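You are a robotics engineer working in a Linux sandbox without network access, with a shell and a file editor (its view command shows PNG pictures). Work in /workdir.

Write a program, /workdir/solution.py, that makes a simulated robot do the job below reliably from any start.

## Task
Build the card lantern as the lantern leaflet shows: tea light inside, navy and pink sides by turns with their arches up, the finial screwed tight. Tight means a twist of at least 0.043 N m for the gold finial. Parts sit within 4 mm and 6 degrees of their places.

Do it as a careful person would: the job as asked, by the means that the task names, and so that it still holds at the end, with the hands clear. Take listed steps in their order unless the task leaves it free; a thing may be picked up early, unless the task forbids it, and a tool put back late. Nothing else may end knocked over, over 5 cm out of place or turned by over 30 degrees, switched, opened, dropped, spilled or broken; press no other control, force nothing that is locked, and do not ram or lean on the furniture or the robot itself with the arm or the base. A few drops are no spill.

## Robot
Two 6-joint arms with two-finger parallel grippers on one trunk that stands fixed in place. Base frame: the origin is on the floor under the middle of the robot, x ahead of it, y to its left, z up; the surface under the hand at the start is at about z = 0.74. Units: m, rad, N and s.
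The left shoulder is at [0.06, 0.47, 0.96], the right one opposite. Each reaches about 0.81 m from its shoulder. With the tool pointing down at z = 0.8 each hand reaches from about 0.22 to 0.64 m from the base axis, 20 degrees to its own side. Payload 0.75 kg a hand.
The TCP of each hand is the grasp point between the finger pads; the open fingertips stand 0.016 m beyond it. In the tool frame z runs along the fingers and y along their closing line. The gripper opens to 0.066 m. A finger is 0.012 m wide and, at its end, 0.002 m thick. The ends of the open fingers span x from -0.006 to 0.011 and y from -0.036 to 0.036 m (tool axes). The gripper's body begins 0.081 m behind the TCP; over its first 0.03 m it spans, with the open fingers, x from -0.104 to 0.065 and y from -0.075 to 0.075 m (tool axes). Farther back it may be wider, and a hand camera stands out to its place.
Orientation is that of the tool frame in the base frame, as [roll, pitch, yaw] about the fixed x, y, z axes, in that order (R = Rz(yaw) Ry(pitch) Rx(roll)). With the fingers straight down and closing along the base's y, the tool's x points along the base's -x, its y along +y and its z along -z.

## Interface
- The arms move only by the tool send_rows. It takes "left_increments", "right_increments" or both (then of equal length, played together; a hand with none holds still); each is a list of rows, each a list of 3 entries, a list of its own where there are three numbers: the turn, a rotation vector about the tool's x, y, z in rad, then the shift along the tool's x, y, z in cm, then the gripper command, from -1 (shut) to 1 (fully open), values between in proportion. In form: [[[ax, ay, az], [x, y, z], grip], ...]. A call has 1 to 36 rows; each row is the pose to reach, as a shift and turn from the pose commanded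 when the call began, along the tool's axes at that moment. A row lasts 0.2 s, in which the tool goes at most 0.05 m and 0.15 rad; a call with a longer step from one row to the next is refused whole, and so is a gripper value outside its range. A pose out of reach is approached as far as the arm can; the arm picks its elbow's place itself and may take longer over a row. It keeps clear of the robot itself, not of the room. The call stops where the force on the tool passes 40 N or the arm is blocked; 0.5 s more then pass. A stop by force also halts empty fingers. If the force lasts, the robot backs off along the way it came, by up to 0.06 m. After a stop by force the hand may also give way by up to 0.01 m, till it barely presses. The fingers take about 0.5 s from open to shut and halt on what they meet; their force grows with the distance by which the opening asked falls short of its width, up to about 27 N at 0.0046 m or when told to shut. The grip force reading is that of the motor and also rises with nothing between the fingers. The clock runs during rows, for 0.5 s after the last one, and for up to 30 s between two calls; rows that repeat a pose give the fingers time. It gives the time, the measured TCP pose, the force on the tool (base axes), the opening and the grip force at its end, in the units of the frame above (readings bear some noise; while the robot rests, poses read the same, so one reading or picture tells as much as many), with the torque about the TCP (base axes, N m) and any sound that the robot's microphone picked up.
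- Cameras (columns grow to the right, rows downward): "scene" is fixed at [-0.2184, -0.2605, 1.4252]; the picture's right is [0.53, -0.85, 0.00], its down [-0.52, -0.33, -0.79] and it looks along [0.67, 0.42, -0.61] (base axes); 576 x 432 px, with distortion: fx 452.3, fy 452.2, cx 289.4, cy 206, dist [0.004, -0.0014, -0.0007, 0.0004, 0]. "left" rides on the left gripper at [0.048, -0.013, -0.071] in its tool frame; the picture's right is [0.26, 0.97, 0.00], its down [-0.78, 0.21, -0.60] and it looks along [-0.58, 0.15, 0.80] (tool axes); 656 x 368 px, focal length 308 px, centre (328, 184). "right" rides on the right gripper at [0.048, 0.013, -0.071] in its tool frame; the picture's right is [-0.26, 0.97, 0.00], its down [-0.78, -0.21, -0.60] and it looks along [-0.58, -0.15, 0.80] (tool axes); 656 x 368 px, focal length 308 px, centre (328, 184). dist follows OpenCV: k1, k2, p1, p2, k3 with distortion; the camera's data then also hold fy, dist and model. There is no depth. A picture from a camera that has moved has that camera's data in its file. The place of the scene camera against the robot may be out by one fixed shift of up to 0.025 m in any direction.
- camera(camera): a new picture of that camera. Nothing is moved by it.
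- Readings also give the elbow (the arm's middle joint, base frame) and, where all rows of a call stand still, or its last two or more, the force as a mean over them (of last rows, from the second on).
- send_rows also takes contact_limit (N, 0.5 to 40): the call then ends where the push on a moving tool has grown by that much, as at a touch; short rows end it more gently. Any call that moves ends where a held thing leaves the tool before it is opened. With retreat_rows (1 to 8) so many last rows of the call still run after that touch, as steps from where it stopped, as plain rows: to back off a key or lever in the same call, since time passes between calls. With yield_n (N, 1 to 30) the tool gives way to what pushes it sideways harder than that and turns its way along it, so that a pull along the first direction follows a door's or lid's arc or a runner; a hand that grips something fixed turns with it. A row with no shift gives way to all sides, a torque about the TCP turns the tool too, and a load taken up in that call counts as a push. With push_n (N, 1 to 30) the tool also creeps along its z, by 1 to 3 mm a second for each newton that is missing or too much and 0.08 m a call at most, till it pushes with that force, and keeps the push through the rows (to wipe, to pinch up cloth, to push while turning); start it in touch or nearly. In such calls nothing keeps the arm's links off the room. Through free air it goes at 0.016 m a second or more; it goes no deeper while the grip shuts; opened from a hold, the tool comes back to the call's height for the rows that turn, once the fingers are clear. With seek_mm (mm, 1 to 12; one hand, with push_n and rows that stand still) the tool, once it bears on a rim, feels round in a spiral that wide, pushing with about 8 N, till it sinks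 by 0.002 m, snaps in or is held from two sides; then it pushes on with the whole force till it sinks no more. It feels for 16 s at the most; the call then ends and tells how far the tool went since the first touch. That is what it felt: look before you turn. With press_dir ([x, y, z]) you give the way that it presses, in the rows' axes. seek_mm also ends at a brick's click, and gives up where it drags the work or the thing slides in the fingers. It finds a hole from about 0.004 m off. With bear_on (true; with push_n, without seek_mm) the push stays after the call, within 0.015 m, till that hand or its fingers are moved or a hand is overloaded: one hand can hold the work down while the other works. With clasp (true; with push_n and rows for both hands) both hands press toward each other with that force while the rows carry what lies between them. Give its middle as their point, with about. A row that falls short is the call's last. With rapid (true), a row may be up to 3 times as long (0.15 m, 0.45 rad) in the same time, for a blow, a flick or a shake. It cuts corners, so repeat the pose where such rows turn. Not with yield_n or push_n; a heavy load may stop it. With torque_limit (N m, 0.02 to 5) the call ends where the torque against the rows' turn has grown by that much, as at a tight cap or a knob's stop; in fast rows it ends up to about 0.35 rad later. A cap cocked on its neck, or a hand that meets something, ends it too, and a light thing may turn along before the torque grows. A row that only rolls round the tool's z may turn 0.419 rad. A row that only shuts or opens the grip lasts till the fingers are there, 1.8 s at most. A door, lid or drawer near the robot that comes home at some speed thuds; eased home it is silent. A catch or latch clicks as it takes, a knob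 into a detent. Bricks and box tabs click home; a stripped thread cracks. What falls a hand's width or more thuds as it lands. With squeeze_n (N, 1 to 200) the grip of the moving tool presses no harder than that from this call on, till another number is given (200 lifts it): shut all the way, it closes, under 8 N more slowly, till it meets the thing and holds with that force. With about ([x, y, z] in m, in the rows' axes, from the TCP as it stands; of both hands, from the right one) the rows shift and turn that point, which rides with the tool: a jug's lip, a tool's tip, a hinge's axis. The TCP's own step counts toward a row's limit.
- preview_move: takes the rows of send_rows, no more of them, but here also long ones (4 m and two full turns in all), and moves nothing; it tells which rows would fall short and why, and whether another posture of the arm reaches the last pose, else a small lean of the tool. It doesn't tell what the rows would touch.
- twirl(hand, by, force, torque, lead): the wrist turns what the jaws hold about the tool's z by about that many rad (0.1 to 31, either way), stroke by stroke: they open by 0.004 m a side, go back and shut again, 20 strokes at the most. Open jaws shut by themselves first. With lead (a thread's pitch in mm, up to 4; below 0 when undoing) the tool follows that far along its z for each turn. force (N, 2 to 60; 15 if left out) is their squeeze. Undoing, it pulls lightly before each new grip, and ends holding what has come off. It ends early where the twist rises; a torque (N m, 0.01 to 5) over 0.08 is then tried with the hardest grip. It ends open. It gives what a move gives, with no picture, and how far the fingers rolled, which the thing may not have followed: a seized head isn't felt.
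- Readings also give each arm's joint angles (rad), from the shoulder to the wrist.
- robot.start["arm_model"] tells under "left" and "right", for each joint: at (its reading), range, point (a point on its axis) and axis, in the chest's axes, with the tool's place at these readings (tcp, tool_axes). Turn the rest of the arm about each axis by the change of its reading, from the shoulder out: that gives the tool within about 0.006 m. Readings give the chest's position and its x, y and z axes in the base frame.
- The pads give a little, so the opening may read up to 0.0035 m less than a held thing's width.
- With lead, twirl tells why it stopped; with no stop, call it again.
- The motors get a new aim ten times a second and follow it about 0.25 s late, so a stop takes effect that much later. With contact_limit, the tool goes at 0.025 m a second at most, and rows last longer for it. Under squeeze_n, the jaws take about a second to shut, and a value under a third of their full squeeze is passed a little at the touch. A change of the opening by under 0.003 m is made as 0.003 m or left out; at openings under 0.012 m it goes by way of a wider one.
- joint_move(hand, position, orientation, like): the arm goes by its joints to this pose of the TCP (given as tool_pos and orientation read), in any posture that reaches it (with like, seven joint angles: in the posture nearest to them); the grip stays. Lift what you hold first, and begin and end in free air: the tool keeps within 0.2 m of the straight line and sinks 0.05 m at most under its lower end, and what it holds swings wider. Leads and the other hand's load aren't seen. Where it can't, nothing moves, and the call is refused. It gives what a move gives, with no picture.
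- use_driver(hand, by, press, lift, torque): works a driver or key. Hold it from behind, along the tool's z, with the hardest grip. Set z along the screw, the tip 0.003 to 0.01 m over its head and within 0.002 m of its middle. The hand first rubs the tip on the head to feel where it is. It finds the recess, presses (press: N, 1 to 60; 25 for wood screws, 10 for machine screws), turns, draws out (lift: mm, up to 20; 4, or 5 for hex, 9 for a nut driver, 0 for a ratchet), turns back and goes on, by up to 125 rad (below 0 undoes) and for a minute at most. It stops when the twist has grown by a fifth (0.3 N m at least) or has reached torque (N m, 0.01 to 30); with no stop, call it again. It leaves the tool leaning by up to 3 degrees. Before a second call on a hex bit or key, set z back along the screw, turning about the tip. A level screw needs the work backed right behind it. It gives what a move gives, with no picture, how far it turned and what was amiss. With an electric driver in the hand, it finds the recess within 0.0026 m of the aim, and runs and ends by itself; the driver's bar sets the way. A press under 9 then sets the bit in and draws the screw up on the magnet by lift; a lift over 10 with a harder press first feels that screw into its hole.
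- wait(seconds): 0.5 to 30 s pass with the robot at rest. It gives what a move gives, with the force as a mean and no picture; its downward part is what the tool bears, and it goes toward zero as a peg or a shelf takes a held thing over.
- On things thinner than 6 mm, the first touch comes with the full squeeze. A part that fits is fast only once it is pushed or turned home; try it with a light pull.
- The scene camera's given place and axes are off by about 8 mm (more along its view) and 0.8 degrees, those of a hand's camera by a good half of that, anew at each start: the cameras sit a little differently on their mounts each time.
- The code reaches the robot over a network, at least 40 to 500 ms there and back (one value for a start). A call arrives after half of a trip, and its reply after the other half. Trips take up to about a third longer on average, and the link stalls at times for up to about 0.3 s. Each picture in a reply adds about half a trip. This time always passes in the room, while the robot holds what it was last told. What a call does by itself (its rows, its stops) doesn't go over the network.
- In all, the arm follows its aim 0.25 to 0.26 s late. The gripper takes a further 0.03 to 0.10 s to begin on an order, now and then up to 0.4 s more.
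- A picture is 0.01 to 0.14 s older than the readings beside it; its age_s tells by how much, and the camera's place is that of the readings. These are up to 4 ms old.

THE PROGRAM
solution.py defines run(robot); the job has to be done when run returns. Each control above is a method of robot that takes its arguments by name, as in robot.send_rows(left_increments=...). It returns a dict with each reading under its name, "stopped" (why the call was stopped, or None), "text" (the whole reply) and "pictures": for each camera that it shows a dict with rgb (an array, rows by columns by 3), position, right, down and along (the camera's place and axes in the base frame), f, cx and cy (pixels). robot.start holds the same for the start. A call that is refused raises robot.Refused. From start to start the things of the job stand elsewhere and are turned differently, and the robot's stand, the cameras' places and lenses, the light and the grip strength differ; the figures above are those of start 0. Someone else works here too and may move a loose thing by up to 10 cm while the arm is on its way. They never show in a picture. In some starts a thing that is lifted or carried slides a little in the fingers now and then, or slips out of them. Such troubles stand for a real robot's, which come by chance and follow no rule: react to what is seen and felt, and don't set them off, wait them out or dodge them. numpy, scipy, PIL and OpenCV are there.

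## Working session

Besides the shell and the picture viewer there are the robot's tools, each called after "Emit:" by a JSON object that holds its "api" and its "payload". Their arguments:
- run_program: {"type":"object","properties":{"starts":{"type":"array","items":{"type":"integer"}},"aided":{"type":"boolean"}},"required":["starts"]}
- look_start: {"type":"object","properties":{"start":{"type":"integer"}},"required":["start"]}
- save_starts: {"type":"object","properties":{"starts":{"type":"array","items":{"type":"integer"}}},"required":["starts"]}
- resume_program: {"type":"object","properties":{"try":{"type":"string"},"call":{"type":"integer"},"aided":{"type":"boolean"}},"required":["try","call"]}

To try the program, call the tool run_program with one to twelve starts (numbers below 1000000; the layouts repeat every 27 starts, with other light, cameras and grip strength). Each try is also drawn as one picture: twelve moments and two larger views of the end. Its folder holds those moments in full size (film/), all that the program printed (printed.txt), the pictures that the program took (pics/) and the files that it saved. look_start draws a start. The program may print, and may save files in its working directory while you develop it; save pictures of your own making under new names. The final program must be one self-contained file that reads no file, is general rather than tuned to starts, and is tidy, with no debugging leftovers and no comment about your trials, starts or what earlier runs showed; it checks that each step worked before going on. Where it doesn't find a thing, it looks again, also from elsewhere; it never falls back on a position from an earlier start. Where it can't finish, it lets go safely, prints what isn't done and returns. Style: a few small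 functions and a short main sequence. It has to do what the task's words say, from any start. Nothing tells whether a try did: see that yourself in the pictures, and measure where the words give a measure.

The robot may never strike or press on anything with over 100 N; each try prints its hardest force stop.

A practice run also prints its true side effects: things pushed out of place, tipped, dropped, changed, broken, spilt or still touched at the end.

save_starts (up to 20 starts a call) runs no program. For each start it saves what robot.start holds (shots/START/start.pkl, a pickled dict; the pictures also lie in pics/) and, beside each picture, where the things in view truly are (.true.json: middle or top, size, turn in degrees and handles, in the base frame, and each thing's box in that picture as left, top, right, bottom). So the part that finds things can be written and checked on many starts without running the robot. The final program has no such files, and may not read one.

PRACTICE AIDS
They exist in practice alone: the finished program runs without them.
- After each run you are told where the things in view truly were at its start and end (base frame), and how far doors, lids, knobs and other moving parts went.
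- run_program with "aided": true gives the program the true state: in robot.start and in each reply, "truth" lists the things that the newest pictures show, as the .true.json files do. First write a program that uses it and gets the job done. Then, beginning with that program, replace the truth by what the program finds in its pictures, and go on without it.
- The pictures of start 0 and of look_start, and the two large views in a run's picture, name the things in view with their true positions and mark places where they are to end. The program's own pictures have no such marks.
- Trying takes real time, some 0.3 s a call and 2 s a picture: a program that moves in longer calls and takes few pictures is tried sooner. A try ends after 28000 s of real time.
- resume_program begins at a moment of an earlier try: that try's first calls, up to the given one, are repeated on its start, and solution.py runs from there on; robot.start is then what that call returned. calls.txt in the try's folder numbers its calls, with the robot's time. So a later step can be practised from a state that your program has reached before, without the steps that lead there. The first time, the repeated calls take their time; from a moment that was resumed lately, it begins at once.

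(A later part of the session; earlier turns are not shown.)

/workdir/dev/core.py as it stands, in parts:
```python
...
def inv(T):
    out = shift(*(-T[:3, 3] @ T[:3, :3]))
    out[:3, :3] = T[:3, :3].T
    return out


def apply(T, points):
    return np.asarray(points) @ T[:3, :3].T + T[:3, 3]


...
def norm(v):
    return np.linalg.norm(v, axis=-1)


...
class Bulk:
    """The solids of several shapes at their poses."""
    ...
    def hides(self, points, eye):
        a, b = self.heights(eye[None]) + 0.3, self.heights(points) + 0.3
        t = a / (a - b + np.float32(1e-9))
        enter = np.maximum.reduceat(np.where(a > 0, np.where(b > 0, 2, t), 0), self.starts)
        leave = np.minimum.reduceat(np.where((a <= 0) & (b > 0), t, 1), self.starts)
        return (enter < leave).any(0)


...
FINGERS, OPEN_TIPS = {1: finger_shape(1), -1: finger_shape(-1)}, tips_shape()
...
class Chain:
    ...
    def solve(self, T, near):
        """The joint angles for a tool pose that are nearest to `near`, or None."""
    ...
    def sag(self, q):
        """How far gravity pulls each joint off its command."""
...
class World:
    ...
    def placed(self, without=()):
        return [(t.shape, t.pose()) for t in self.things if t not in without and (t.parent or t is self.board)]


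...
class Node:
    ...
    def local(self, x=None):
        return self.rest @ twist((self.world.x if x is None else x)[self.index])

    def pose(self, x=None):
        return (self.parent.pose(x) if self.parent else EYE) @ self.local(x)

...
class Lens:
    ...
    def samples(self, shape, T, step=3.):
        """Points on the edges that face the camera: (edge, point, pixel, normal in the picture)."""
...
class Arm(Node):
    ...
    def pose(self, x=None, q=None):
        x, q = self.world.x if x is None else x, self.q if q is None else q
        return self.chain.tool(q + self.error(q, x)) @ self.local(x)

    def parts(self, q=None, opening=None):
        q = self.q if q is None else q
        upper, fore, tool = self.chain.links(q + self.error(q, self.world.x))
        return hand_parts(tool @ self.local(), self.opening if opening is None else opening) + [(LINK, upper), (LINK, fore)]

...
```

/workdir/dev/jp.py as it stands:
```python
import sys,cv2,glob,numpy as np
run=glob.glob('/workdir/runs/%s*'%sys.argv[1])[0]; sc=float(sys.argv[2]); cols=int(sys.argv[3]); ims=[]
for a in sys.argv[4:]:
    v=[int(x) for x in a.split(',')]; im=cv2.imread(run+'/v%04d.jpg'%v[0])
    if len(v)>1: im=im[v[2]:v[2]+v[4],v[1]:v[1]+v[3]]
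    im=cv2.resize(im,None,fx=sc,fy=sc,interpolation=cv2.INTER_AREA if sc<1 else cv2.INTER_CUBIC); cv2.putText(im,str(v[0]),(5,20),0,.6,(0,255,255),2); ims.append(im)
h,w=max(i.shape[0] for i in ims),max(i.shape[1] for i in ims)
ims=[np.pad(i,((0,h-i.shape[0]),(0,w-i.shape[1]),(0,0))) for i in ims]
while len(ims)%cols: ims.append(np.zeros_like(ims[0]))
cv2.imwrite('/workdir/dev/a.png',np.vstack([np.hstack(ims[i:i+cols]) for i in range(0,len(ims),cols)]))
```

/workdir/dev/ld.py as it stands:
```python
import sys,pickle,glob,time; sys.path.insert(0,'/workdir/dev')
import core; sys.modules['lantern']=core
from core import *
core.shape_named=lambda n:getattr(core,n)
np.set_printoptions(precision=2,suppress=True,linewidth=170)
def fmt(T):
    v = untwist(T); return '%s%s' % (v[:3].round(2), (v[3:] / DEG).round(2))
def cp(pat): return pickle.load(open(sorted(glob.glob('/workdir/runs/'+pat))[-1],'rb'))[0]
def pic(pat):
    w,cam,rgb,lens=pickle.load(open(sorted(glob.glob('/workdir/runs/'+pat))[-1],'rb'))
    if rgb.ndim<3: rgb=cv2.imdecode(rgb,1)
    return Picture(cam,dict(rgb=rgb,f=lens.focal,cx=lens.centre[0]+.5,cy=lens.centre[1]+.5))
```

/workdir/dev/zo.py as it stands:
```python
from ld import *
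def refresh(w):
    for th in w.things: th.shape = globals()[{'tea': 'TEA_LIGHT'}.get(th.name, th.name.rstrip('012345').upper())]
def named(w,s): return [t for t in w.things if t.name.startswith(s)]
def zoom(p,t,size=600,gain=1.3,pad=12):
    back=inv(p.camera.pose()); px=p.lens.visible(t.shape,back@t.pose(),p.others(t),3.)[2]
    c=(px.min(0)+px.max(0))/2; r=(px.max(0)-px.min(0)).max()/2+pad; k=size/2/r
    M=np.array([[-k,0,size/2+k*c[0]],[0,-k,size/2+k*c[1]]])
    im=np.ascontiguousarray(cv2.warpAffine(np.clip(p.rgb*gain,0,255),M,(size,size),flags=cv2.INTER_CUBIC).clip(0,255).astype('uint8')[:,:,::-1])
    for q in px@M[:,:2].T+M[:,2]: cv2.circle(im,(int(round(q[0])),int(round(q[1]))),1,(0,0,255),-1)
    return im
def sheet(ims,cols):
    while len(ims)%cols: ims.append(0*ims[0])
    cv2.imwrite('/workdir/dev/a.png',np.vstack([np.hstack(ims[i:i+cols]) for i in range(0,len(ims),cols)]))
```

View /workdir/runs/039_start3/film.png

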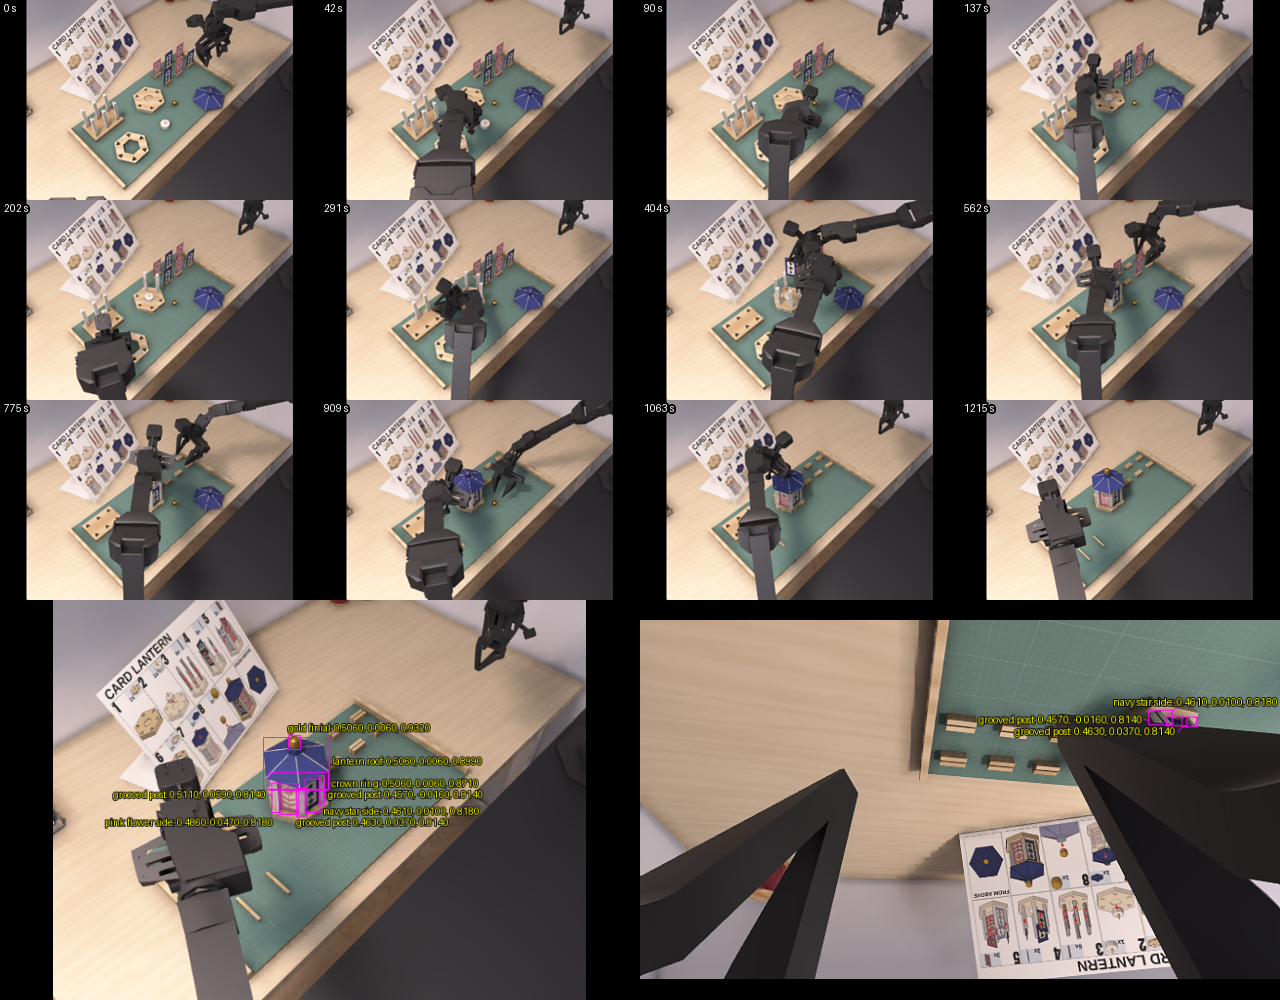

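```bash
cd /workdir && grep -A12 "PLAN 2.2 post" runs/039_start1/printed.txt | head -16 | sed 's/  */ /g'; grep -A10 "PLAN 0.9 navy" runs/039_start2/printed.txt | head -12 | sed 's/  */ /g'; grep -E "^\[[0-9]+ [0-9]+s\] (off|board| colour)" runs/039_start*/printed.txt | sed 's/  */ /g' | cut -c10-; ls runs/039_start1 | head -30
```

```text
[39 98s] PLAN 2.2 post left [-2. -5. 50.] az -90 tilt 50 -> left [-2. -5. 50.] az -60 tilt 50
[39 98s] PLAN 2.2 post left [-2. -5. 50.] az -90 tilt 50 -> left [-2. -5. 50.] az -60 tilt 50
[43 108s] spot post 1.03 [ 91 206 0]
[46 114s] spot post 0.74 [ 123 -290 0]
[49 127s] spot post 0.78 [ 35 250 0]
[51 132s] spot post 0.53 [91 70 0]
[53 136s] spot post 0.94 [91 34 0]
[55 140s] spot post 1.03 [ 67 142 0]
[57 146s] fit r plinth 0.94 m1 [-0.73 -0.4 -0.22][-0.05 0.07 0.08]
[57 146s] spot post 0.61 [ -1 -170 0]
[59 150s] fit r plinth 0.92 m1 [-0.76 -0.11 -0. ][-0.03 0.09 0.06]
[59 150s] spot post 0.90 [-69 286 0]
[59 150s] fit r post 0.17 m1 [-5.14 0.07 0.01][-0. 0.01 -3.34]
[61 154s] fit r plinth 0.95 m1 [-0.24 -0.56 -0.22][0. 0.01 0.03]
[157 399s] PLAN 0.9 navy side right [-0. 2. 97.] az 89 tilt 40 -> right [-0. 2. 97.] az 30 tilt 40
[157 399s] PLAN 0.9 navy side right [-0. 2. 97.] az 89 tilt 40 -> right [-0. 2. 97.] az 30 tilt 40
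[160 408s] fit r board 0.46 m3 [ 0.23 -1.56 -3.02][-0.41 -0.07 -0.05]
[160 408s] fit r plinth 0.71 m3 [-0.51 -0.33 -2.97][-0.43 0.01 0.12]
[160 408s] fit r plinth 0.71 m2 [-1.51 -0.74 -2.99][-0.37 -0.07 2.54]
[161 408s] spot navy side 0.31 [ 11 -210 0]
[164 412s] spot navy side 0.30 [ 15 -130 0]
[167 428s] spot navy side 0.30 [ 11 -202 0]
[169 432s] spot navy side 0.28 [-117 -10 0]
[171 436s] spot navy side 0.27 [ 3 -134 0]
[173 445s] spot navy side 0.27 [ -45 -130 0]
[175 452s] spot navy side 0.28 [-101 -86 0]
start1/printed.txt:[24 66s] colour navy side [ 0. 17. 2. 105. 0. 0. 0.]
start1/printed.txt:[24 66s] colour pink side [ 0. 24. 1. 0. 104. 0. 0.]
start1/printed.txt:[24 66s] colour navy side [ 0. 13. 20. 39. 0. 0. 0.]
start1/printed.txt:[24 66s] colour pink side [ 0. 23. 0. 0. 134. 0. 0.]
start1/printed.txt:[24 66s] colour navy side [ 0. 6. 5. 57. 1. 0. 0.]
start1/printed.txt:[24 66s] colour pink side [ 0. 8. 2. 0. 73. 0. 0.]
start1/printed.txt:[24 66s] off [-0.11 -0.85 0.36 -0.27 1.15 0.55] [0.27 0.8 0.8 0.23 0.48 0.63] mount [ 0.57 -1.03 -8.22 0.57 0.06 0.08] [2.29 1.7 2.05]
start1/printed.txt:[24 66s] off [-0.34 -0.23 -0.04 1.71 1.11 0.9 ] [0.31 0.57 0.47 0.11 0.2 0.52] mount [-0.1 -3.87 0.03 0.04 -0.1 -0. ] [0.81 1.04 1.02]
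start1/printed.txt:[24 66s] board [497.51 -37.76 751.77][-0.08 -0.07 0.13]
start13/printed.txt:[24 63s] colour navy side [ 0. 9. 7. 131. 0. 0. 0.]
start13/printed.txt:[24 63s] colour pink side [ 0. 21. 2. 0. 111. 0. 0.]
start13/printed.txt:[24 63s] colour navy side [ 0. 15. 20. 41. 0. 0. 0.]
start13/printed.txt:[24 63s] colour pink side [ 0. 12. 0. 0. 159. 0. 0.]
start13/printed.txt:[24 63s] colour navy side [ 0. 9. 7. 57. 3. 0. 0.]
start13/printed.txt:[24 63s] colour pink side [ 0. 13. 1. 0. 68. 0. 0.]
start13/printed.txt:[24 63s] off [ 0.21 1. -0.8 0.17 0.96 4.56] [0.2 0.78 0.67 0.14 0.29 0.53] mount [ 0.68 -4.12 -1.34 0.14 -0.31 0.11] [1.24 1.48 1.1 ]
start13/printed.txt:[24 63s] off [ 0.22 0.35 0.1 -0.62 -1.28 2.15] [0.25 0.58 0.47 0.11 0.17 0.53] mount [-4.11 -0.34 -3.08 -0.27 -0.31 0.13] [0.74 1.13 1.05]
start13/printed.txt:[24 63s] board [505.65 -89.49 749.4 ][0.09 0.04 0.19]
start17/printed.txt:[24 59s] colour navy side [ 0. 15. 8. 125. 0. 0. 0.]
start17/printed.txt:[24 59s] colour pink side [ 0. 27. 2. 0. 85. 0. 0.]
start17/printed.txt:[24 59s] colour navy side [ 0. 16. 20. 31. 0. 0. 0.]
start17/printed.txt:[24 59s] colour pink side [ 0. 20. 0. 0. 162. 0. 0.]
start17/printed.txt:[24 59s] colour navy side [ 0. 19. 11. 54. 1. 0. 0.]
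start17/printed.txt:[24 59s] colour pink side [ 0. 17. 0. 0. 68. 0. 0.]
start17/printed.txt:[24 59s] off [-0.02 -0.23 0.17 -0.65 -0.59 -1.12] [0.16 0.59 0.46 0.11 0.16 0.51] mount [ 1.19 -3.95 -4.05 -0.34 -0.28 -0.33] [0.73 1.13 1.03]
start17/printed.txt:[24 59s] off [-0.43 -0.22 0.15 0.8 0.24 -1.25] [0.19 0.6 0.47 0.12 0.29 0.47] mount [-0.35 -1.39 2.35 -0.21 0.02 -0.05] [0.8 0.7 1.03]
start17/printed.txt:[24 59s] board [502.56 108.86 751.18][ 0.02 -0.04 -0.22]
start2/printed.txt:[28 84s] colour navy side [ 1. 10. 7. 78. 0. 0. 0.]
start2/printed.txt:[28 84s] colour pink side [ 0. 24. 2. 0. 95. 0. 0.]
start2/printed.txt:[28 84s] colour navy side [ 0. 20. 31. 30. 0. 0. 0.]
start2/printed.txt:[28 84s] colour pink side [ 0. 16. 0. 0. 136. 0. 0.]
start2/printed.txt:[28 84s] colour navy side [ 0. 11. 8. 37. 0. 0. 0.]
start2/printed.txt:[28 84s] colour pink side [ 0. 12. 0. 0. 55. 0. 0.]
start2/printed.txt:[28 84s] off [ 0.92 -0.68 0.07 -1.73 2.54 1.28] [0.12 0.44 0.39 0.09 0.22 0.51] mount [ 3.12 0.04 12.07 0.33 0.09 0.05] [0.69 0.97 1.02]
start2/printed.txt:[28 84s] off [-1.6 -0.64 0.86 4.5 0.84 -1.16] [0.12 0.52 0.46 0.09 0.22 0.51] mount [-6.6 0.99 -4.23 -0.51 0.3 0.42] [0.74 1.05 1.18]
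start2/printed.txt:[28 84s] board [497.65 12.82 750.61][ 0.23 -0.07 0.37]
start3/printed.txt:[28 78s] colour navy side [ 0. 11. 4. 179. 0. 0. 0.]
start3/printed.txt:[28 78s] colour pink side [ 0. 23. 0. 0. 137. 0. 0.]
start3/printed.txt:[28 78s] colour navy side [ 0. 8. 18. 59. 0. 0. 0.]
start3/printed.txt:[28 78s] colour pink side [ 0. 27. 0. 0. 201. 0. 0.]
start3/printed.txt:[28 78s] colour navy side [ 0. 0. 0. 77. 1. 0. 0.]
start3/printed.txt:[28 78s] colour pink side [ 0. 4. 0. 0. 103. 0. 0.]
start3/printed.txt:[28 78s] off [ 0.98 -0.16 -0.45 -3.6 0.96 0.29] [0.11 0.42 0.37 0.09 0.19 0.43] mount [-1.51 -0.33 2.48 0.04 0.07 0.11] [0.58 0.55 0.83]
start3/printed.txt:[28 78s] off [-0.17 -0.1 -0.39 -0.71 1.94 1.93] [0.11 0.42 0.37 0.09 0.2 0.44] mount [ 2.8 -0.75 4.35 0.3 -0.29 -0.11] [0.59 0.61 0.88]
start3/printed.txt:[28 78s] board [500.73 5.59 752.29][-0.04 -0.07 -0.15]
start9/printed.txt:[26 66s] colour navy side [ 0. 18. 7. 142. 0. 0. 0.]
start9/printed.txt:[26 66s] colour pink side [ 0. 32. 0. 0. 133. 0. 0.]
start9/printed.txt:[26 66s] colour navy side [ 0. 19. 20. 44. 0. 0. 0.]
start9/printed.txt:[26 66s] colour pink side [ 0. 12. 0. 0. 159. 0. 0.]
start9/printed.txt:[26 66s] colour navy side [ 0. 19. 10. 85. 0. 0. 0.]
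start9/printed.txt:[26 66s] colour pink side [ 0. 15. 0. 0. 91. 0. 0.]
start9/printed.txt:[26 66s] off [ 0.08 -0.29 0.76 1.15 0.78 1.91] [0.17 0.56 0.45 0.11 0.17 0.51] mount [-3.21 0.6 2.42 -0.21 -0.11 0.19] [0.7 1.07 1.01]
start9/printed.txt:[26 66s] off [-0.92 -0.25 0.31 3.84 -0.43 -3.14] [0.16 0.64 0.5 0.09 0.22 0.51] mount [ 0.79 -0.4 -3.23 0.71 0.14 -0.17] [0.92 1.25 1.1 ]
start9/printed.txt:[26 66s] board [499.29 64.98 749.44][-0.01 -0.03 0.31]
calls.txt
cp_held_81.70.pkl
cp_survey_65.80.pkl
cp_tealight_97.50.pkl
film
film.png
pics
printed.txt
solution.py
v0008.jpg
v0008.pkl
v0010.jpg
v0010.pkl
v0012.jpg
v0012.pkl
v0015.jpg
v0015.pkl
v0017.jpg
v0017.pkl
v0019.jpg
v0019.pkl
v0021.jpg
v0021.pkl
v0023.jpg
v0023.pkl
v0027.jpg
v0027.pkl
v0032.jpg
v0032.pkl
v0039.jpg
```

```bash
cd /workdir && head -40 runs/039_start1/printed.txt | sed 's/  */ /g'; cd dev; python - <<'EOF'
from zo import *
ims=[]
for r,n in (('039_start1',42),('039_start1',43),('039_start2',160),('039_start2',161)):
    try: p=pic(f'{r}/v{n:04d}.pkl')
    except Exception as e: print(r,n,e); continue
    im=np.ascontiguousarray(p.rgb.astype('uint8')[:,:,::-1]); back=inv(p.camera.pose())
    for t in p.world.things:
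        if t.parent:
            for q in p.lens.samples(t.shape,back@t.pose(),5.)[2]: cv2.circle(im,(int(q[0]),int(q[1])),0,(0,0,255),-1)
    ims.append(im[::-1,::-1]); print(r,n,p.camera.parent.side,p.camera.parent.q,p.camera.parent.opening)
sheet(ims,2)
EOF
```

```text
[8 22s] fit l tips 0.61 m0 [-0.46 -0.03 0.63][ 0.02 0. -0. ]
[8 22s] fit l plinth 0.97 m2 [12.82 10.99 -1.66][-1.13 -0.98 0.99]
[8 22s] fit l board 0.89 m0 [-0.03 -0.15 -0.05][-0.03 0. 0.04]
[8 22s] spot roof 1.03 [-133 -214 0]
[8 22s] fit l roof 0.68 m2 [-2.77 0.88 0.06][ -0.02 0.03 -21.87]
[8 22s] fit l roof 0.68 m2 [-2.77 0.87 0.06][ -0.02 0.03 -21.88]
[8 22s] spot tea light 1.02 [-137 38 0]
[8 22s] fit l tea light 0.93 m1 [ 0.06 4.01 -0.17][-0.13 -0.06 -2.53]
[8 22s] spot finial 0.20 [-133 54 0]
[10 27s] fit l plinth 0.98 m5 [ 3.73 -0.01 1.56][ 0.03 -0.13 -0.33]
[10 27s] spot finial 1.00 [-133 -22 0]
[12 31s] spot finial 1.15 [-133 -30 0]
[15 40s] fit r tips 0.30 m0 [-2.48 -0.45 1.3 ][ 0.01 -0.06 -0.01]
[15 40s] fit r plinth 0.97 m1 [15.28 9.1 6.62][-0.4 -1.98 1.7 ]
[15 40s] fit r board 0.94 m0 [-0. 0. -0.01][ 0.01 -0. -0.01]
[15 40s] spot finial 1.24 [-133 -26 0]
[15 40s] fit r finial 0.84 m1 [1. 1.88 0.07][-0.1 0.06 3.25]
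[17 44s] fit r plinth 0.95 m3 [-2.8 -0.16 1.06][-0.13 0.08 -0.06]
[17 44s] fit r board 0.87 m0 [-0.03 0.03 -0.02][-0. -0.01 -0.06]
[19 49s] fit r plinth 0.95 m3 [-0.1 -5.15 -1.78][-0.61 -0.26 -0.35]
[19 49s] fit r board 0.88 m0 [ 0.04 0.01 -0.01][ 0.01 -0. 0.01]
[21 57s] fit r plinth 0.97 m1 [-0.16 -0.89 -0.58][-0.03 -0.09 -0.04]
[21 57s] fit r board 0.95 m0 [ 0.05 -0.05 -0.04][-0.02 -0.01 -0. ]
[23 62s] fit r plinth 0.97 m1 [0.19 0.67 1.27][ 0.09 -0.05 0. ]
[24 66s] colour navy side [ 0. 17. 2. 105. 0. 0. 0.]
[24 66s] colour pink side [ 0. 24. 1. 0. 104. 0. 0.]
[24 66s] colour navy side [ 0. 13. 20. 39. 0. 0. 0.]
[24 66s] colour pink side [ 0. 23. 0. 0. 134. 0. 0.]
[24 66s] colour navy side [ 0. 6. 5. 57. 1. 0. 0.]
[24 66s] colour pink side [ 0. 8. 2. 0. 73. 0. 0.]
[24 66s] off [-0.11 -0.85 0.36 -0.27 1.15 0.55] [0.27 0.8 0.8 0.23 0.48 0.63] mount [ 0.57 -1.03 -8.22 0.57 0.06 0.08] [2.29 1.7 2.05]
[24 66s] off [-0.34 -0.23 -0.04 1.71 1.11 0.9 ] [0.31 0.57 0.47 0.11 0.2 0.52] mount [-0.1 -3.87 0.03 0.04 -0.1 -0. ] [0.81 1.04 1.02]
[24 66s] board [497.51 -37.76 751.77][-0.08 -0.07 0.13]
[24 66s] CHECKPOINT survey wall 48 cpu 5 {'send_rows': 36, 'joint_move': 1, 'camera': 7}
[24 66s] PLAN 2.6 tea light right [-2. 0. 27.] az 57 tilt 20 -> right [-2. 0. 27.] az 40 tilt 20
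[27 74s] fit r board 0.89 m0 [ 0.22 -0.29 -0.34][-0.01 0.05 0.01]
[27 74s] fit r plinth 0.97 m1 [-0.08 -0.21 0.21][-0.04 0. 0.04]
[27 74s] fit r tea light 0.77 m3 [0.3 0.05 0.24][-0.03 0.1 -5.91]
[29 78s] grab tea light 34.9
[30 82s] CHECKPOINT held wall 61 cpu 5 {'send_rows': 47, 'joint_move': 1, 'camera': 8}
039_start1 42 left [-0.11  0.84  1.3  -1.    1.12  1.96] 25.9
039_start1 43 left [-0.11  0.84  1.3  -1.    1.12  1.96] 25.9
039_start2 160 right [ 0.13  0.52  1.63  0.74  1.05 -1.9 ] 13.899999999999999
039_start2 161 right [ 0.13  0.52  1.63  0.74  1.05 -1.9 ] 13.899999999999999
```

View /workdir/dev/a.png

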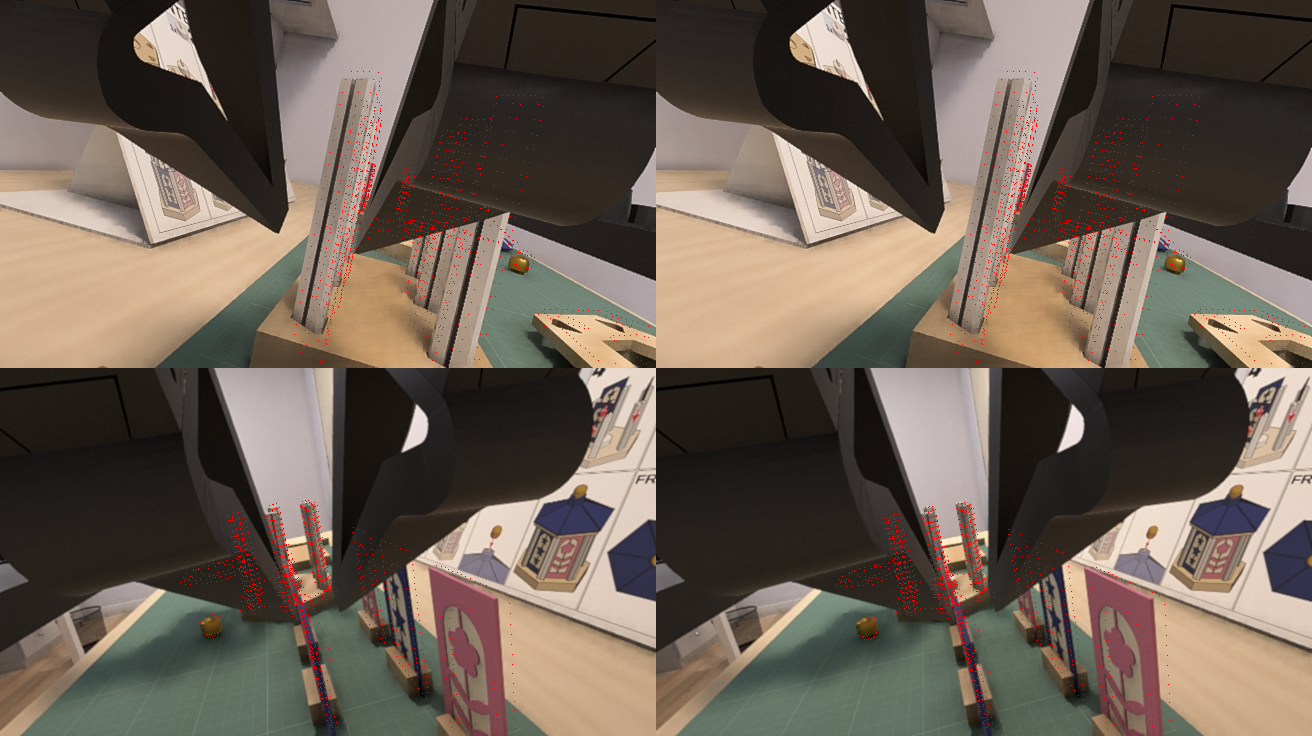

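```bash
cd /workdir/dev; python - <<'EOF'
from zo import *
for r,n in (('039_start1',42),('039_start2',160)):
    p=pic(f'{r}/v{n:04d}.pkl'); w=p.world; arm=p.camera.parent; back=inv(p.camera.pose())
    t=min(w.things[2:],key=lambda t:norm(apply(t.pose(),[0,0,70])-arm.pose()[:3,3]))
    T=back@t.pose(); f=p.lens.samples(t.shape,T); pts=apply(T,f[1])
    print(t.name,len(pts),'eye in thing',inv(T)[:3,3],'cam',p.camera.local()[:3,3],'self',Bulk([(t.shape,T)]).hides(pts,np.zeros(3)).sum())
    for s,X in w.placed([t])+arm.parts():
        h=Bulk([(s,back@X)]).hides(pts,np.zeros(3)).sum()
        if h: print('  ',[k for k,v in vars(core).items() if v is s],h)
EOF
cd ..; awk '/PLAN 3.5 navy/{f=1} f' runs/039_start9/printed.txt | grep -v "fit . board" | sed 's/  */ /g' | head -48
```

```text
post 338 eye in thing [  13.31 -126.89   84.99] cam [ 53.72 -13.7  -76.57] self 0
   ['BOARD'] 55
   ['PALM'] 338
navy side 113 eye in thing [  -7.24 -111.09  149.65] cam [ 51.71   6.39 -74.14] self 0
[222 488s] PLAN 3.5 navy side right [ -0. -20. 96.] az 89 tilt 50 -> right [ -0. -20. 96.] az 90 tilt 50
[222 488s] PLAN 3.5 navy side right [ -0. -20. 96.] az 89 tilt 50 -> right [ -0. -20. 96.] az 90 tilt 50
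[225 496s] fit r plinth 0.89 m1 [0.52 0.2 0.25][ 0.03 0. -0.2 ]
[225 496s] fit r navy side 0.65 m1 [ 0.03 -0.17 -0.08][ 0.01 -0.85 -0.49]
[225 496s] fit r navy side 0.64 m2 [2.17 2.97 0.03][-0. -0.28 -6.62]
[231 504s] grab navy side 0.3
[232 506s] CHECKPOINT held wall 521 cpu 50 {'send_rows': 434, 'joint_move': 1, 'camera': 34}
[233 512s] station left [-0.76 0.06 1.94 -0.15 0.52 0.18] 1.61912930992169
[235 518s] fit l plinth 0.85 m1 [ 0.56 -0.16 -0.33][ 0.02 -0.01 0.06]
[235 518s] fit l navy side 0.83 m1 [0.6 0.92 0.15][ 0.07 0.16 -0.31]
[235 518s] fit l post 0.80 m0 [-0.08 0.02 0.05][ 0.1 -0.02 -0.16]
[235 518s] fit l post 0.72 m1 [ 0.1 0.01 -0. ][0.89 0.25 0.68]
[238 527s] fit l plinth 0.86 m4 [ 0.13 -0.94 0.11][-0.01 -0.01 -0.17]
[238 527s] fit l navy side 0.83 m2 [ 0.31 -1.03 -0.07][-0.15 -0.04 0.17]
[238 527s] fit l post 0.83 m0 [-0.04 0.02 0.04][-0.26 -0.27 0.03]
[238 527s] fit l post 0.73 m0 [ 0.08 -0.01 0.03][0.01 0.1 0.68]
[238 527s] depth True [ 1.75 26.43 106.54 1.92 -19.56 105.55] [ 5.33 0.55 -1.06 -0.23]
[240 531s] fit l plinth 0.37 m3 [-0.15 -0.83 -0.02][ 0.01 -0. 0.25]
[240 531s] fit l plinth 0.29 m33 [32.59 -3.37 -0. ][-0.02 0. 20.48]
[240 531s] fit l navy side 0.29 m3 [-0.27 -0.42 -0.1 ][-0.06 -0.11 -0.05]
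[240 531s] fit l navy side 0.30 m3 [-1.54 -8.7 -1.1 ][-6.89 0.81 -0.09]
[240 531s] fit l post 0.35 m21 [ 0.16 -0.36 -0.06][ 5.86 5.73 -0.31]
[240 531s] fit l post 0.49 m9 [1.42 0.47 0.05][ 2. -0.3 0.21]
[240 531s] depth False [ -1.27 20.41 49.16 -1.4 -25.59 49.24] [-0.09 -0. 5.09 -0. ]
[242 537s] fit l plinth 0.45 m9 [-2.04 -0.29 -0.05][0. 0.01 0.32]
[242 537s] fit l plinth 0.28 m17 [-18.33 -14.82 0.02][ -0. -0. -14.72]
[242 537s] fit l navy side 0.39 m4 [-0.52 -1.75 -0.21][-0.62 0.17 -0.01]
[242 537s] fit l navy side 0.35 m3 [ -0.14 -13.42 -1.49][-9.82 0.01 0.34]
[242 537s] fit l post 0.36 m17 [ 0.01 -0.46 -0.09][ 6.36 3.35 -0.67]
[242 537s] fit l post 0.40 m6 [-0.83 -0.47 -0.04][2.42 0.93 2.03]
[242 537s] depth False [ -1.32 21.39 24.73 -1.2 -24.61 25.26] [ 0.89 -0. 4.11 -0. ]
[245 546s] fit l plinth 0.29 m2 [-0.62 0.9 0. ][ 0. -0.01 -0.12]
[245 546s] fit l plinth 0.22 m25 [-12.85 -21.02 0.07][ 0. -0.01 -21.26]
[245 546s] fit l navy side 0.37 m14 [-1.44 -2.71 -1.32][-1.24 0.14 0.72]
[245 546s] fit l navy side 0.39 m11 [ 2.09 -20.53 -8.36][-4.43 -1.16 0.63]
[245 546s] fit l post 0.35 m5 [ 1.36 -0.53 -0.03][0.56 2.51 2.25]
[245 546s] fit l post 0.41 m9 [2.33 0.79 0.01][ 1.77 1.12 -0.58]
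[245 546s] depth False [ 0.48 21.4 27.83 0.73 -24.6 28.04] [ 0.9 -0. 4.1 -0. ]
[248 555s] fit l plinth 0.36 m2 [ 0.57 -1.3 -0. ][0. 0. 0.17]
[248 555s] fit l plinth 0.38 m10 [ 10.6 -12.45 -0.02][ 0.02 0.02 -12.82]
[248 555s] fit l navy side 0.39 m10 [-0.53 -4.17 -1.56][-2.29 -0.22 0.45]
[248 555s] fit l navy side 0.46 m17 [ -0.21 -14.99 -10.58][-1.11 -0.01 -1.98]
[248 555s] fit l post 0.34 m9 [ 1.03 -1.63 -0.15][ 3.82 -1.39 1.82]
[248 555s] fit l post 0.43 m9 [ 1.63 -0.9 -0.14][ 3.46 1.95 -1.98]
[248 555s] depth False [ 0.49 23.02 32.36 0.54 -22.98 32.38] [ 2.52 -0. 2.48 -0. ]
Once more, since the navy side does not go into its grooves.
[250 563s] CHECKPOINT held wall 605 cpu 56 {'send_rows': 507, 'joint_move': 1, 'camera': 40}
[251 566s] station left [-0.76 0.06 1.94 -0.15 0.52 0.17] 1.3636305583315989
```

```bash
cd /workdir; python dev/jp.py 039_start9 0.5 2 235 238 240 242; awk '/PLAN 4.6 navy/{f=1} f' runs/039_start17/printed.txt | grep -v "fit . board" | sed 's/  */ /g' | head -20; grep -h depth runs/039_start3/printed.txt runs/039_start13/printed.txt | sed 's/  */ /g' | head -50
```

```text
[179 419s] PLAN 4.6 navy side right [ -0. -20. 96.] az 89 tilt 50 -> right [ -0. -20. 96.] az 90 tilt 50
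[179 419s] PLAN 4.6 navy side right [ -0. -20. 96.] az 89 tilt 50 -> right [ -0. -20. 96.] az 90 tilt 50
[182 430s] fit r plinth 0.89 m1 [ 0.16 -0.2 -0.1 ][0.04 0.01 0.06]
[182 430s] fit r navy side 0.67 m1 [ 0.07 0. -0. ][-0.01 -0.82 -0.58]
[182 430s] fit r navy side 0.69 m1 [ 0.97 -5.53 -0.03][ 0. -0.54 -5.04]
[185 435s] grab navy side 0.4
[186 438s] CHECKPOINT held wall 416 cpu 38 {'send_rows': 347, 'joint_move': 1, 'camera': 28}
[188 447s] station left [-0.66 -0.03 2.06 -0.23 0.54 0.4 ] 1.4644138255761279
[190 452s] fit l plinth 0.79 m1 [-0.34 0.14 0.25][-0.04 -0.01 0.07]
[190 452s] fit l navy side 0.85 m0 [ 0.21 0.81 -0.14][ 0.06 0.18 -0.01]
[190 452s] fit l post 0.79 m0 [-0.04 0. 0.05][-0.1 0.07 0.6 ]
[190 452s] fit l post 0.64 m1 [ 0.03 0.02 -0.03][0.74 0.12 0.91]
[193 461s] fit l plinth 0.80 m0 [ 0.28 -0.05 -0.06][ 0.01 0.01 -0.12]
[193 461s] fit l navy side 0.87 m3 [ 0.69 -0.13 -0.75][ 0.23 -0.19 0.06]
[193 461s] fit l post 0.78 m0 [-0.08 0.05 0. ][-0.23 -0.29 0.31]
[193 461s] fit l post 0.67 m0 [-0.02 -0.01 -0.01][0.17 0.18 0.18]
[193 461s] depth True [ 1.88 27.94 106.26 2.01 -18.04 104.75] [ 6.78 0.51 -2.32 -0.48]
[195 465s] fit l plinth 0.33 m3 [ 0.49 -0.18 0.03][0. 0.01 0.56]
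[195 465s] fit l plinth 0.40 m1 [ 4.01 2.4 -0.04][0.01 0.02 2.72]
[195 465s] fit l navy side 0.36 m4 [ 0.18 0.59 -0.39][ 0.02 -0.23 0.11]
[181 404s] depth True [ 1.49 23.68 88.15 1.7 -22.32 87.87] [ 3.79 2.83 -0.19 -0.12]
[183 409s] depth True [ 0.59 23.97 52.94 0.45 -22.03 52.98] [ 2.66 2.23 -0.28 0.54]
[185 414s] depth True [ 0.44 22.06 32.08 0.37 -23.94 32.31] [ 2.14 2.89 2.91 -0.01]
[205 460s] depth True [ 1.51 24.93 99.64 1.37 -21.06 98.8 ] [ 2.25 0.35 0.71 -0.33]
[207 464s] depth True [ -0.03 23.81 51.46 0.13 -22.19 51.62] [ 2.4 -0.27 2.11 -0.08]
[209 470s] depth True [ 0.12 21.68 26.16 -0.34 -24.32 26.42] [ 0.98 -0.02 2.66 -0.05]
[238 538s] depth True [ -1.67 23.82 91.54 -1.41 -22.18 91.36] [ 2.94 -0.06 1.34 -0.22]
[240 543s] depth True [ -0.82 22.97 52.58 -0.69 -23.03 52.4 ] [2.7 0.04 2.58 0.19]
[242 548s] depth True [ 0.08 22.66 32.41 -0.05 -23.34 32.31] [ 2.17 0.36 -0.09 -0.34]
[245 558s] depth True [ 0.53 24.42 32.96 0.4 -21.58 32.84] [ 2.56 0.8 0.01 -0.09]
[248 567s] depth True [ 0.34 21.09 32.59 0.53 -24.91 32.81] [-0.3 1.47 2.85 0.43]
[256 588s] depth True [ 0.01 23.2 90.63 0.07 -22.8 90.48] [ 2.75 0.39 0.03 -1.84]
[258 592s] depth True [ 0.12 23.58 52.69 0.18 -22.42 52.6 ] [2.74 0.72 1.81 0.28]
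[260 598s] depth True [ -0.49 23.07 32.55 -0.31 -22.93 32.52] [ 2.62 -0.02 2.31 0.01]
[278 639s] depth True [ 3.17 26.13 110.46 3.31 -19.86 109.3 ] [ 5.46 -0.27 -0.38 -0.38]
[280 643s] depth True [ 0.25 26.87 52.43 0.29 -19.09 50.37] [ 3.11 -0.21 -1.75 0.19]
[282 648s] depth True [ -0.48 20.86 23.02 -0.31 -25.14 23.67] [ 0.34 -0.27 2.9 -0.27]
[285 658s] depth True [ -0.14 21.44 28.33 -0.12 -24.56 28.38] [ 0.91 -0.23 2.79 -0.21]
[302 701s] depth True [ -1.56 25.55 97.02 -1.68 -20.44 96.27] [ 2.92 -1.72 -0.12 -0.25]
[304 705s] depth True [ -1.14 24.75 54.69 -0.89 -21.25 54.33] [ 2.88 -1.24 0.39 -0.65]
[306 711s] depth True [ 0.2 21.86 30.62 -0.07 -24.14 30.76] [1.33 0.06 2.65 0.09]
[340 784s] depth True [ -2.33 24.84 92.57 -2.05 -21.16 92.12] [ 2.91 -1.58 -0.15 -0.18]
[342 788s] depth True [ 0.91 24.9 53.27 0.75 -21.1 52.99] [2.86 0.42 0.52 0.27]
[344 794s] depth True [ -1. 22.35 31.02 -0.83 -23.65 31.07] [ 1.87 -0.24 2.79 -0.26]
[191 462s] depth True [ 3.8 23.98 87.04 4.08 -22.02 87.09] [ 3.48 0. -0.4 0.25]
[193 466s] depth True [ 2.09 22.26 52.68 1.82 -23.74 52.56] [1.76 0. 2.51 0.21]
[195 472s] depth True [ 0.46 23.86 32.09 0.21 -22.14 32.02] [ 2.21 -0.83 2.2 1.64]
[214 519s] depth True [ 1.84 25.42 96.48 2.04 -20.57 95.7 ] [ 2.33 0.27 0.56 -0.74]
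[216 523s] depth True [ -0.29 21.2 51.14 -0.49 -24.8 51.48] [ 0.32 -1.12 3.72 -1.32]
[218 529s] depth True [ 0.33 21.22 27.37 0.11 -24.78 27.7 ] [ 0.74 -0.26 3.91 -1.41]
[248 613s] depth True [ -0.73 23.32 94.87 -0.56 -22.68 94.41] [ 2.9 -0.51 2.13 0.84]
[250 618s] depth True [ 1.07 22.86 52.3 0.94 -23.14 52.24] [ 1.81 -0.63 2.48 1.58]
[252 624s] depth True [ -1.1 23.05 29.58 -1.22 -22.95 29.52] [2.63 0.17 2.54 0.14]
[272 670s] depth True [ -0.61 22.8 86.95 -0.73 -23.2 87.21] [-0.37 2.39 0.26 0.9 ]
[274 674s] depth True [ 0.7 22.1 50.81 0.24 -23.89 51.2 ] [-0.63 2.09 0.35 2.11]
[276 680s] depth True [ 1.65 22.51 33.94 1.6 -23.49 33.68] [ 1.88 -0.06 3.03 -0.22]
[295 729s] depth True [ -0. 23.63 90.26 0.06 -22.37 90.08] [ 3.22 -0.23 1.33 -0.47]
[297 734s] depth True [ -0.6 24.19 51.95 -0.8 -21.8 51.75] [ 3.1 -0.43 0.73 -0.87]
[299 740s] depth True [ 1.36 21.86 30.35 1.34 -24.14 30.61] [1.44 0.33 3.09 0.02]
[319 788s] depth True [ 1.55 25.05 88.12 1.19 -20.95 88.13] [ 4.85 -0.63 3.24 3.29]
[321 793s] depth True [ -0.1 23.46 51.51 -0.27 -22.54 51.52] [ 3.25 -1.42 1.87 -1.4 ]
[323 799s] depth True [ 1.45 23.54 30.95 1.27 -22.46 30.61] [ 1.79 0.92 1.36 -0.1 ]
```

View /workdir/dev/a.png

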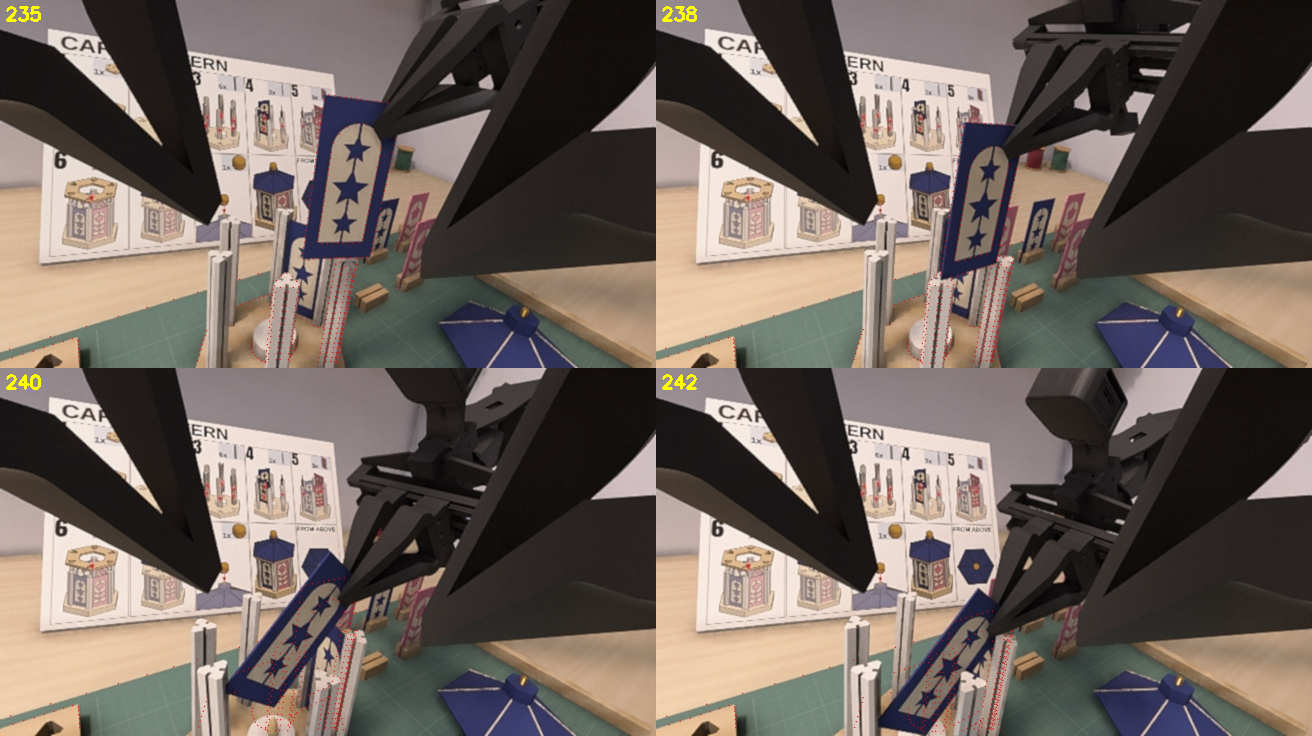

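```bash
cd /workdir; sed -n '234,239p' runs/039_start9/calls.txt | cut -c1-600; ls runs/039_start9/pics | head; cat runs/039_start9/pics/$(ls runs/039_start9/pics | grep json | sed -n 20p) | head -30
```

```text
234 518.5 s send_rows
235 518.6 s camera
236 521.7 s send_rows
237 526.9 s send_rows
238 527.0 s camera
239 531.0 s send_rows
000_left.json
000_left.png
000_right.json
000_right.png
000_scene.json
000_scene.png
010_left.json
010_left.png
013_left.json
013_left.png
{"position": [0.3974, 0.0062, 0.8649], "right": [-0.2269, 0.891, -0.3932], "down": [0.1701, 0.4337, 0.8848], "along": [0.959, 0.1339, -0.25], "f": 308.0, "cx": 328.0, "cy": 184.0, "age_s": 0.036}
```

```bash
cd /workdir/dev; python - <<'EOF'
from zo import *
for r,ns in (('039_start9',(225,235,238,240)),('039_start17',(190,193)),('039_start3',(202,205,207,209,275,278,280,282))):
  for n in ns:
    try: p=pic(f'{r}/v{n:04d}.pkl')
    except: print('no',n); continue
    a=p.world.arms[1]; qc=a.chain.solve(a.command,a.q); sag=a.chain.sag(a.q)
    print(r,n,'q',a.q.round(3),'way',a.way.astype(int),'\n   q-cmd-sag',((a.q-qc-sag)*1000).round(),'fr',np.round(8+340*abs(sag[1])),'trim',(a.trim*1000).round().tolist())
EOF
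```

```text
039_start9 225 q [ 0.44  0.68  1.44  1.    0.92 -1.75] way [-1  1  1  1 -1 -1] 
   q-cmd-sag [  3. -21.   0.   1.  -5.   5.] fr 16.0 trim [[0.0, 2.0, -3.0, -2.0, 4.0, 0.0], [1.0, 2.0, -1.0, -1.0, -1.0, 2.0]]
039_start9 235 q [ 0.88  0.55  1.26  0.42  0.54 -0.59] way [ 1  1  1  1 -1 -1] 
   q-cmd-sag [  1. -18.   3.  -7.  -5.   9.] fr 16.0 trim [[-1.0, 2.0, -2.0, 2.0, 2.0, -4.0], [-1.0, 1.0, -2.0, 2.0, -1.0, 2.0]]
039_start9 238 q [ 0.77  0.74  1.    0.75  0.89 -1.15] way [-1 -1  1  1 -1 -1] 
   q-cmd-sag [  5. -10.  -2.   4.  -6.   4.] fr 17.0 trim [[-2.0, 9.0, -2.0, -2.0, 4.0, -1.0], [-0.0, -5.0, -2.0, -2.0, -2.0, 0.0]]
039_start9 240 q [ 0.76  0.79  1.07  0.81  0.82 -1.24] way [-1  1 -1  1  1  1] 
   q-cmd-sag [  2. -24.  21.   9.  -6.  -8.] fr 17.0 trim [[-1.0, 10.0, -7.0, -5.0, 5.0, 1.0], [-1.0, -4.0, 3.0, -4.0, -2.0, 2.0]]
039_start17 190 q [ 0.93  0.67  1.06  0.34  0.58 -0.44] way [ 1  1  1  1 -1 -1] 
   q-cmd-sag [ -1. -14.  -4.  -0.  -0.   4.] fr 17.0 trim [[-0.0, 0.0, -0.0, -1.0, 0.0, -1.0], [-1.0, -0.0, 1.0, 1.0, 0.0, 1.0]]
039_start17 193 q [ 0.82  0.87  0.75  0.71  0.91 -1.01] way [-1 -1  1  1 -1 -1] 
   q-cmd-sag [  2.   1. -20.  12.   3.   2.] fr 17.0 trim [[-0.0, 6.0, 4.0, -7.0, -0.0, 1.0], [-1.0, -5.0, 5.0, -4.0, 1.0, 0.0]]
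039_start3 202 q [ 0.82  0.5   1.26  0.31  0.71 -0.52] way [ 1  1  1  1 -1 -1] 
   q-cmd-sag [ -1. -13.  -4.  -0.   3.  -3.] fr 16.0 trim [[-1.0, 0.0, -0.0, -1.0, -0.0, 1.0], [-0.0, 0.0, -1.0, -1.0, 0.0, -3.0]]
039_start3 205 q [ 0.73  0.63  1.11  0.62  0.91 -1.07] way [-1 -1  1  1 -1 -1] 
   q-cmd-sag [ 2. -3. -4.  5.  1. -1.] fr 16.0 trim [[-1.0, 7.0, -0.0, -2.0, -1.0, 1.0], [-1.0, -6.0, -0.0, -3.0, 1.0, -2.0]]
039_start3 207 q [ 0.73  0.69  1.16  0.65  0.84 -1.14] way [-1  1 -1  1  1  1] 
   q-cmd-sag [  3. -15.   1.  -3.   1.   3.] fr 16.0 trim [[-1.0, 6.0, 2.0, -1.0, -2.0, -1.0], [-1.0, -7.0, -2.0, -1.0, -1.0, -4.0]]
039_start3 209 q [ 0.73  0.72  1.2   0.69  0.8  -1.18] way [ 1 -1  1 -1 -1 -1] 
   q-cmd-sag [-3. 14. -7.  6.  2.  3.] fr 16.0 trim [[-0.0, 2.0, 2.0, -2.0, -1.0, -2.0], [-0.0, -4.0, -1.0, -0.0, -1.0, -3.0]]
039_start3 275 q [ 0.66  0.62  1.24  1.    0.47 -1.22] way [ 1  1  1  1 -1 -1] 
   q-cmd-sag [ -0. -12.  -7.   2.   3.  -1.] fr 16.0 trim [[-1.0, -1.0, 1.0, -1.0, -0.0, 0.0], [-1.0, -1.0, 3.0, -1.0, 0.0, -1.0]]
039_start3 278 q [ 0.56  0.85  0.87  1.08  0.92 -1.45] way [-1 -1  1  1 -1 -1] 
   q-cmd-sag [  3. -11. -10.   6.  -2.  -2.] fr 17.0 trim [[-1.0, 7.0, 1.0, -3.0, 2.0, 2.0], [-1.0, -5.0, 2.0, -3.0, -1.0, -2.0]]
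039_start3 280 q [ 0.56  0.92  0.93  1.13  0.87 -1.54] way [-1  1 -1 -1  1  1] 
   q-cmd-sag [  3. -19.   9.   3.  -7.   3.] fr 17.0 trim [[-1.0, 7.0, 0.0, -3.0, 3.0, -0.0], [-1.0, -5.0, 3.0, -3.0, -0.0, -3.0]]
039_start3 282 q [ 0.57  0.96  0.91  1.07  0.86 -1.51] way [ 1 -1  1  1 -1 -1] 
   q-cmd-sag [ -3.  20. -16.  -3.   3.  10.] fr 17.0 trim [[-0.0, 2.0, 3.0, -1.0, 2.0, -4.0], [-0.0, -1.0, 5.0, -1.0, 1.0, -1.0]]
```

```bash
cd /workdir; grep -h tips runs/039_start*/printed.txt | sed 's/  */ /g'; awk '/PLAN 0.6 pink/{c++} c>=4' runs/039_start13/printed.txt | sed 's/  */ /g' | sed -n '18,50p'; cd dev;  python - <<'EOF'
from zo import *
ims=[]
for r,n in (('039_start13',323),('039_start13',327),('039_start13',330),('039_start13',332),('039_start1',8),('039_start1',15)):
    try: p=pic(f'{r}/v{n:04d}.pkl')
    except Exception as e: print(r,n,e); continue
    im=np.ascontiguousarray(p.rgb.astype('uint8')[:,:,::-1]); back=inv(p.camera.pose())
    for s,T in ([(t.shape,t.pose()) for t in p.world.things[13:14]] if n>20 else [(OPEN_TIPS,p.camera.parent.pose())]):
            for q in p.lens.samples(s,back@T,5.)[2]: cv2.circle(im,(int(q[0]),int(q[1])),0,(0,0,255),-1)
    ims.append(im[::-1,::-1])
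sheet(ims,2)
EOF
```

```text
[8 22s] fit l tips 0.61 m0 [-0.46 -0.03 0.63][ 0.02 0. -0. ]
[15 40s] fit r tips 0.30 m0 [-2.48 -0.45 1.3 ][ 0.01 -0.06 -0.01]
[8 19s] fit l tips 0.18 m1 [-2.46 2.04 1.64][-0.11 -0.05 -0.01]
[15 38s] fit r tips 0.31 m1 [-1.16 1.84 -1.1 ][-0.08 -0.09 -0.07]
[8 14s] fit l tips 0.26 m2 [-4.23 0.88 1.17][-0.03 -0.15 0.01]
[19 45s] fit r tips 0.67 m0 [-0.05 0.5 -1.65][-0.02 -0.06 -0. ]
[8 22s] fit l tips 0.25 m0 [ 0.72 -0.49 -0.12][0.02 0.03 0.01]
[19 57s] fit r tips 0.38 m0 [ 1.02 1.67 -1.12][-0.07 0.01 -0.05]
[8 20s] fit l tips 0.82 m0 [ 1.03 1.08 -1.4 ][-0.07 -0. -0.04]
[19 52s] fit r tips 0.70 m0 [ 0.65 -1.48 -0.75][0.06 0. 0.09]
[8 18s] fit l tips 0.55 m2 [ 2.91 2.74 -0.57][-0.15 0.11 -0.12]
[19 50s] fit r tips 0.47 m1 [-2.48 -1.29 0.66][ 0.04 -0.09 0.04]
```

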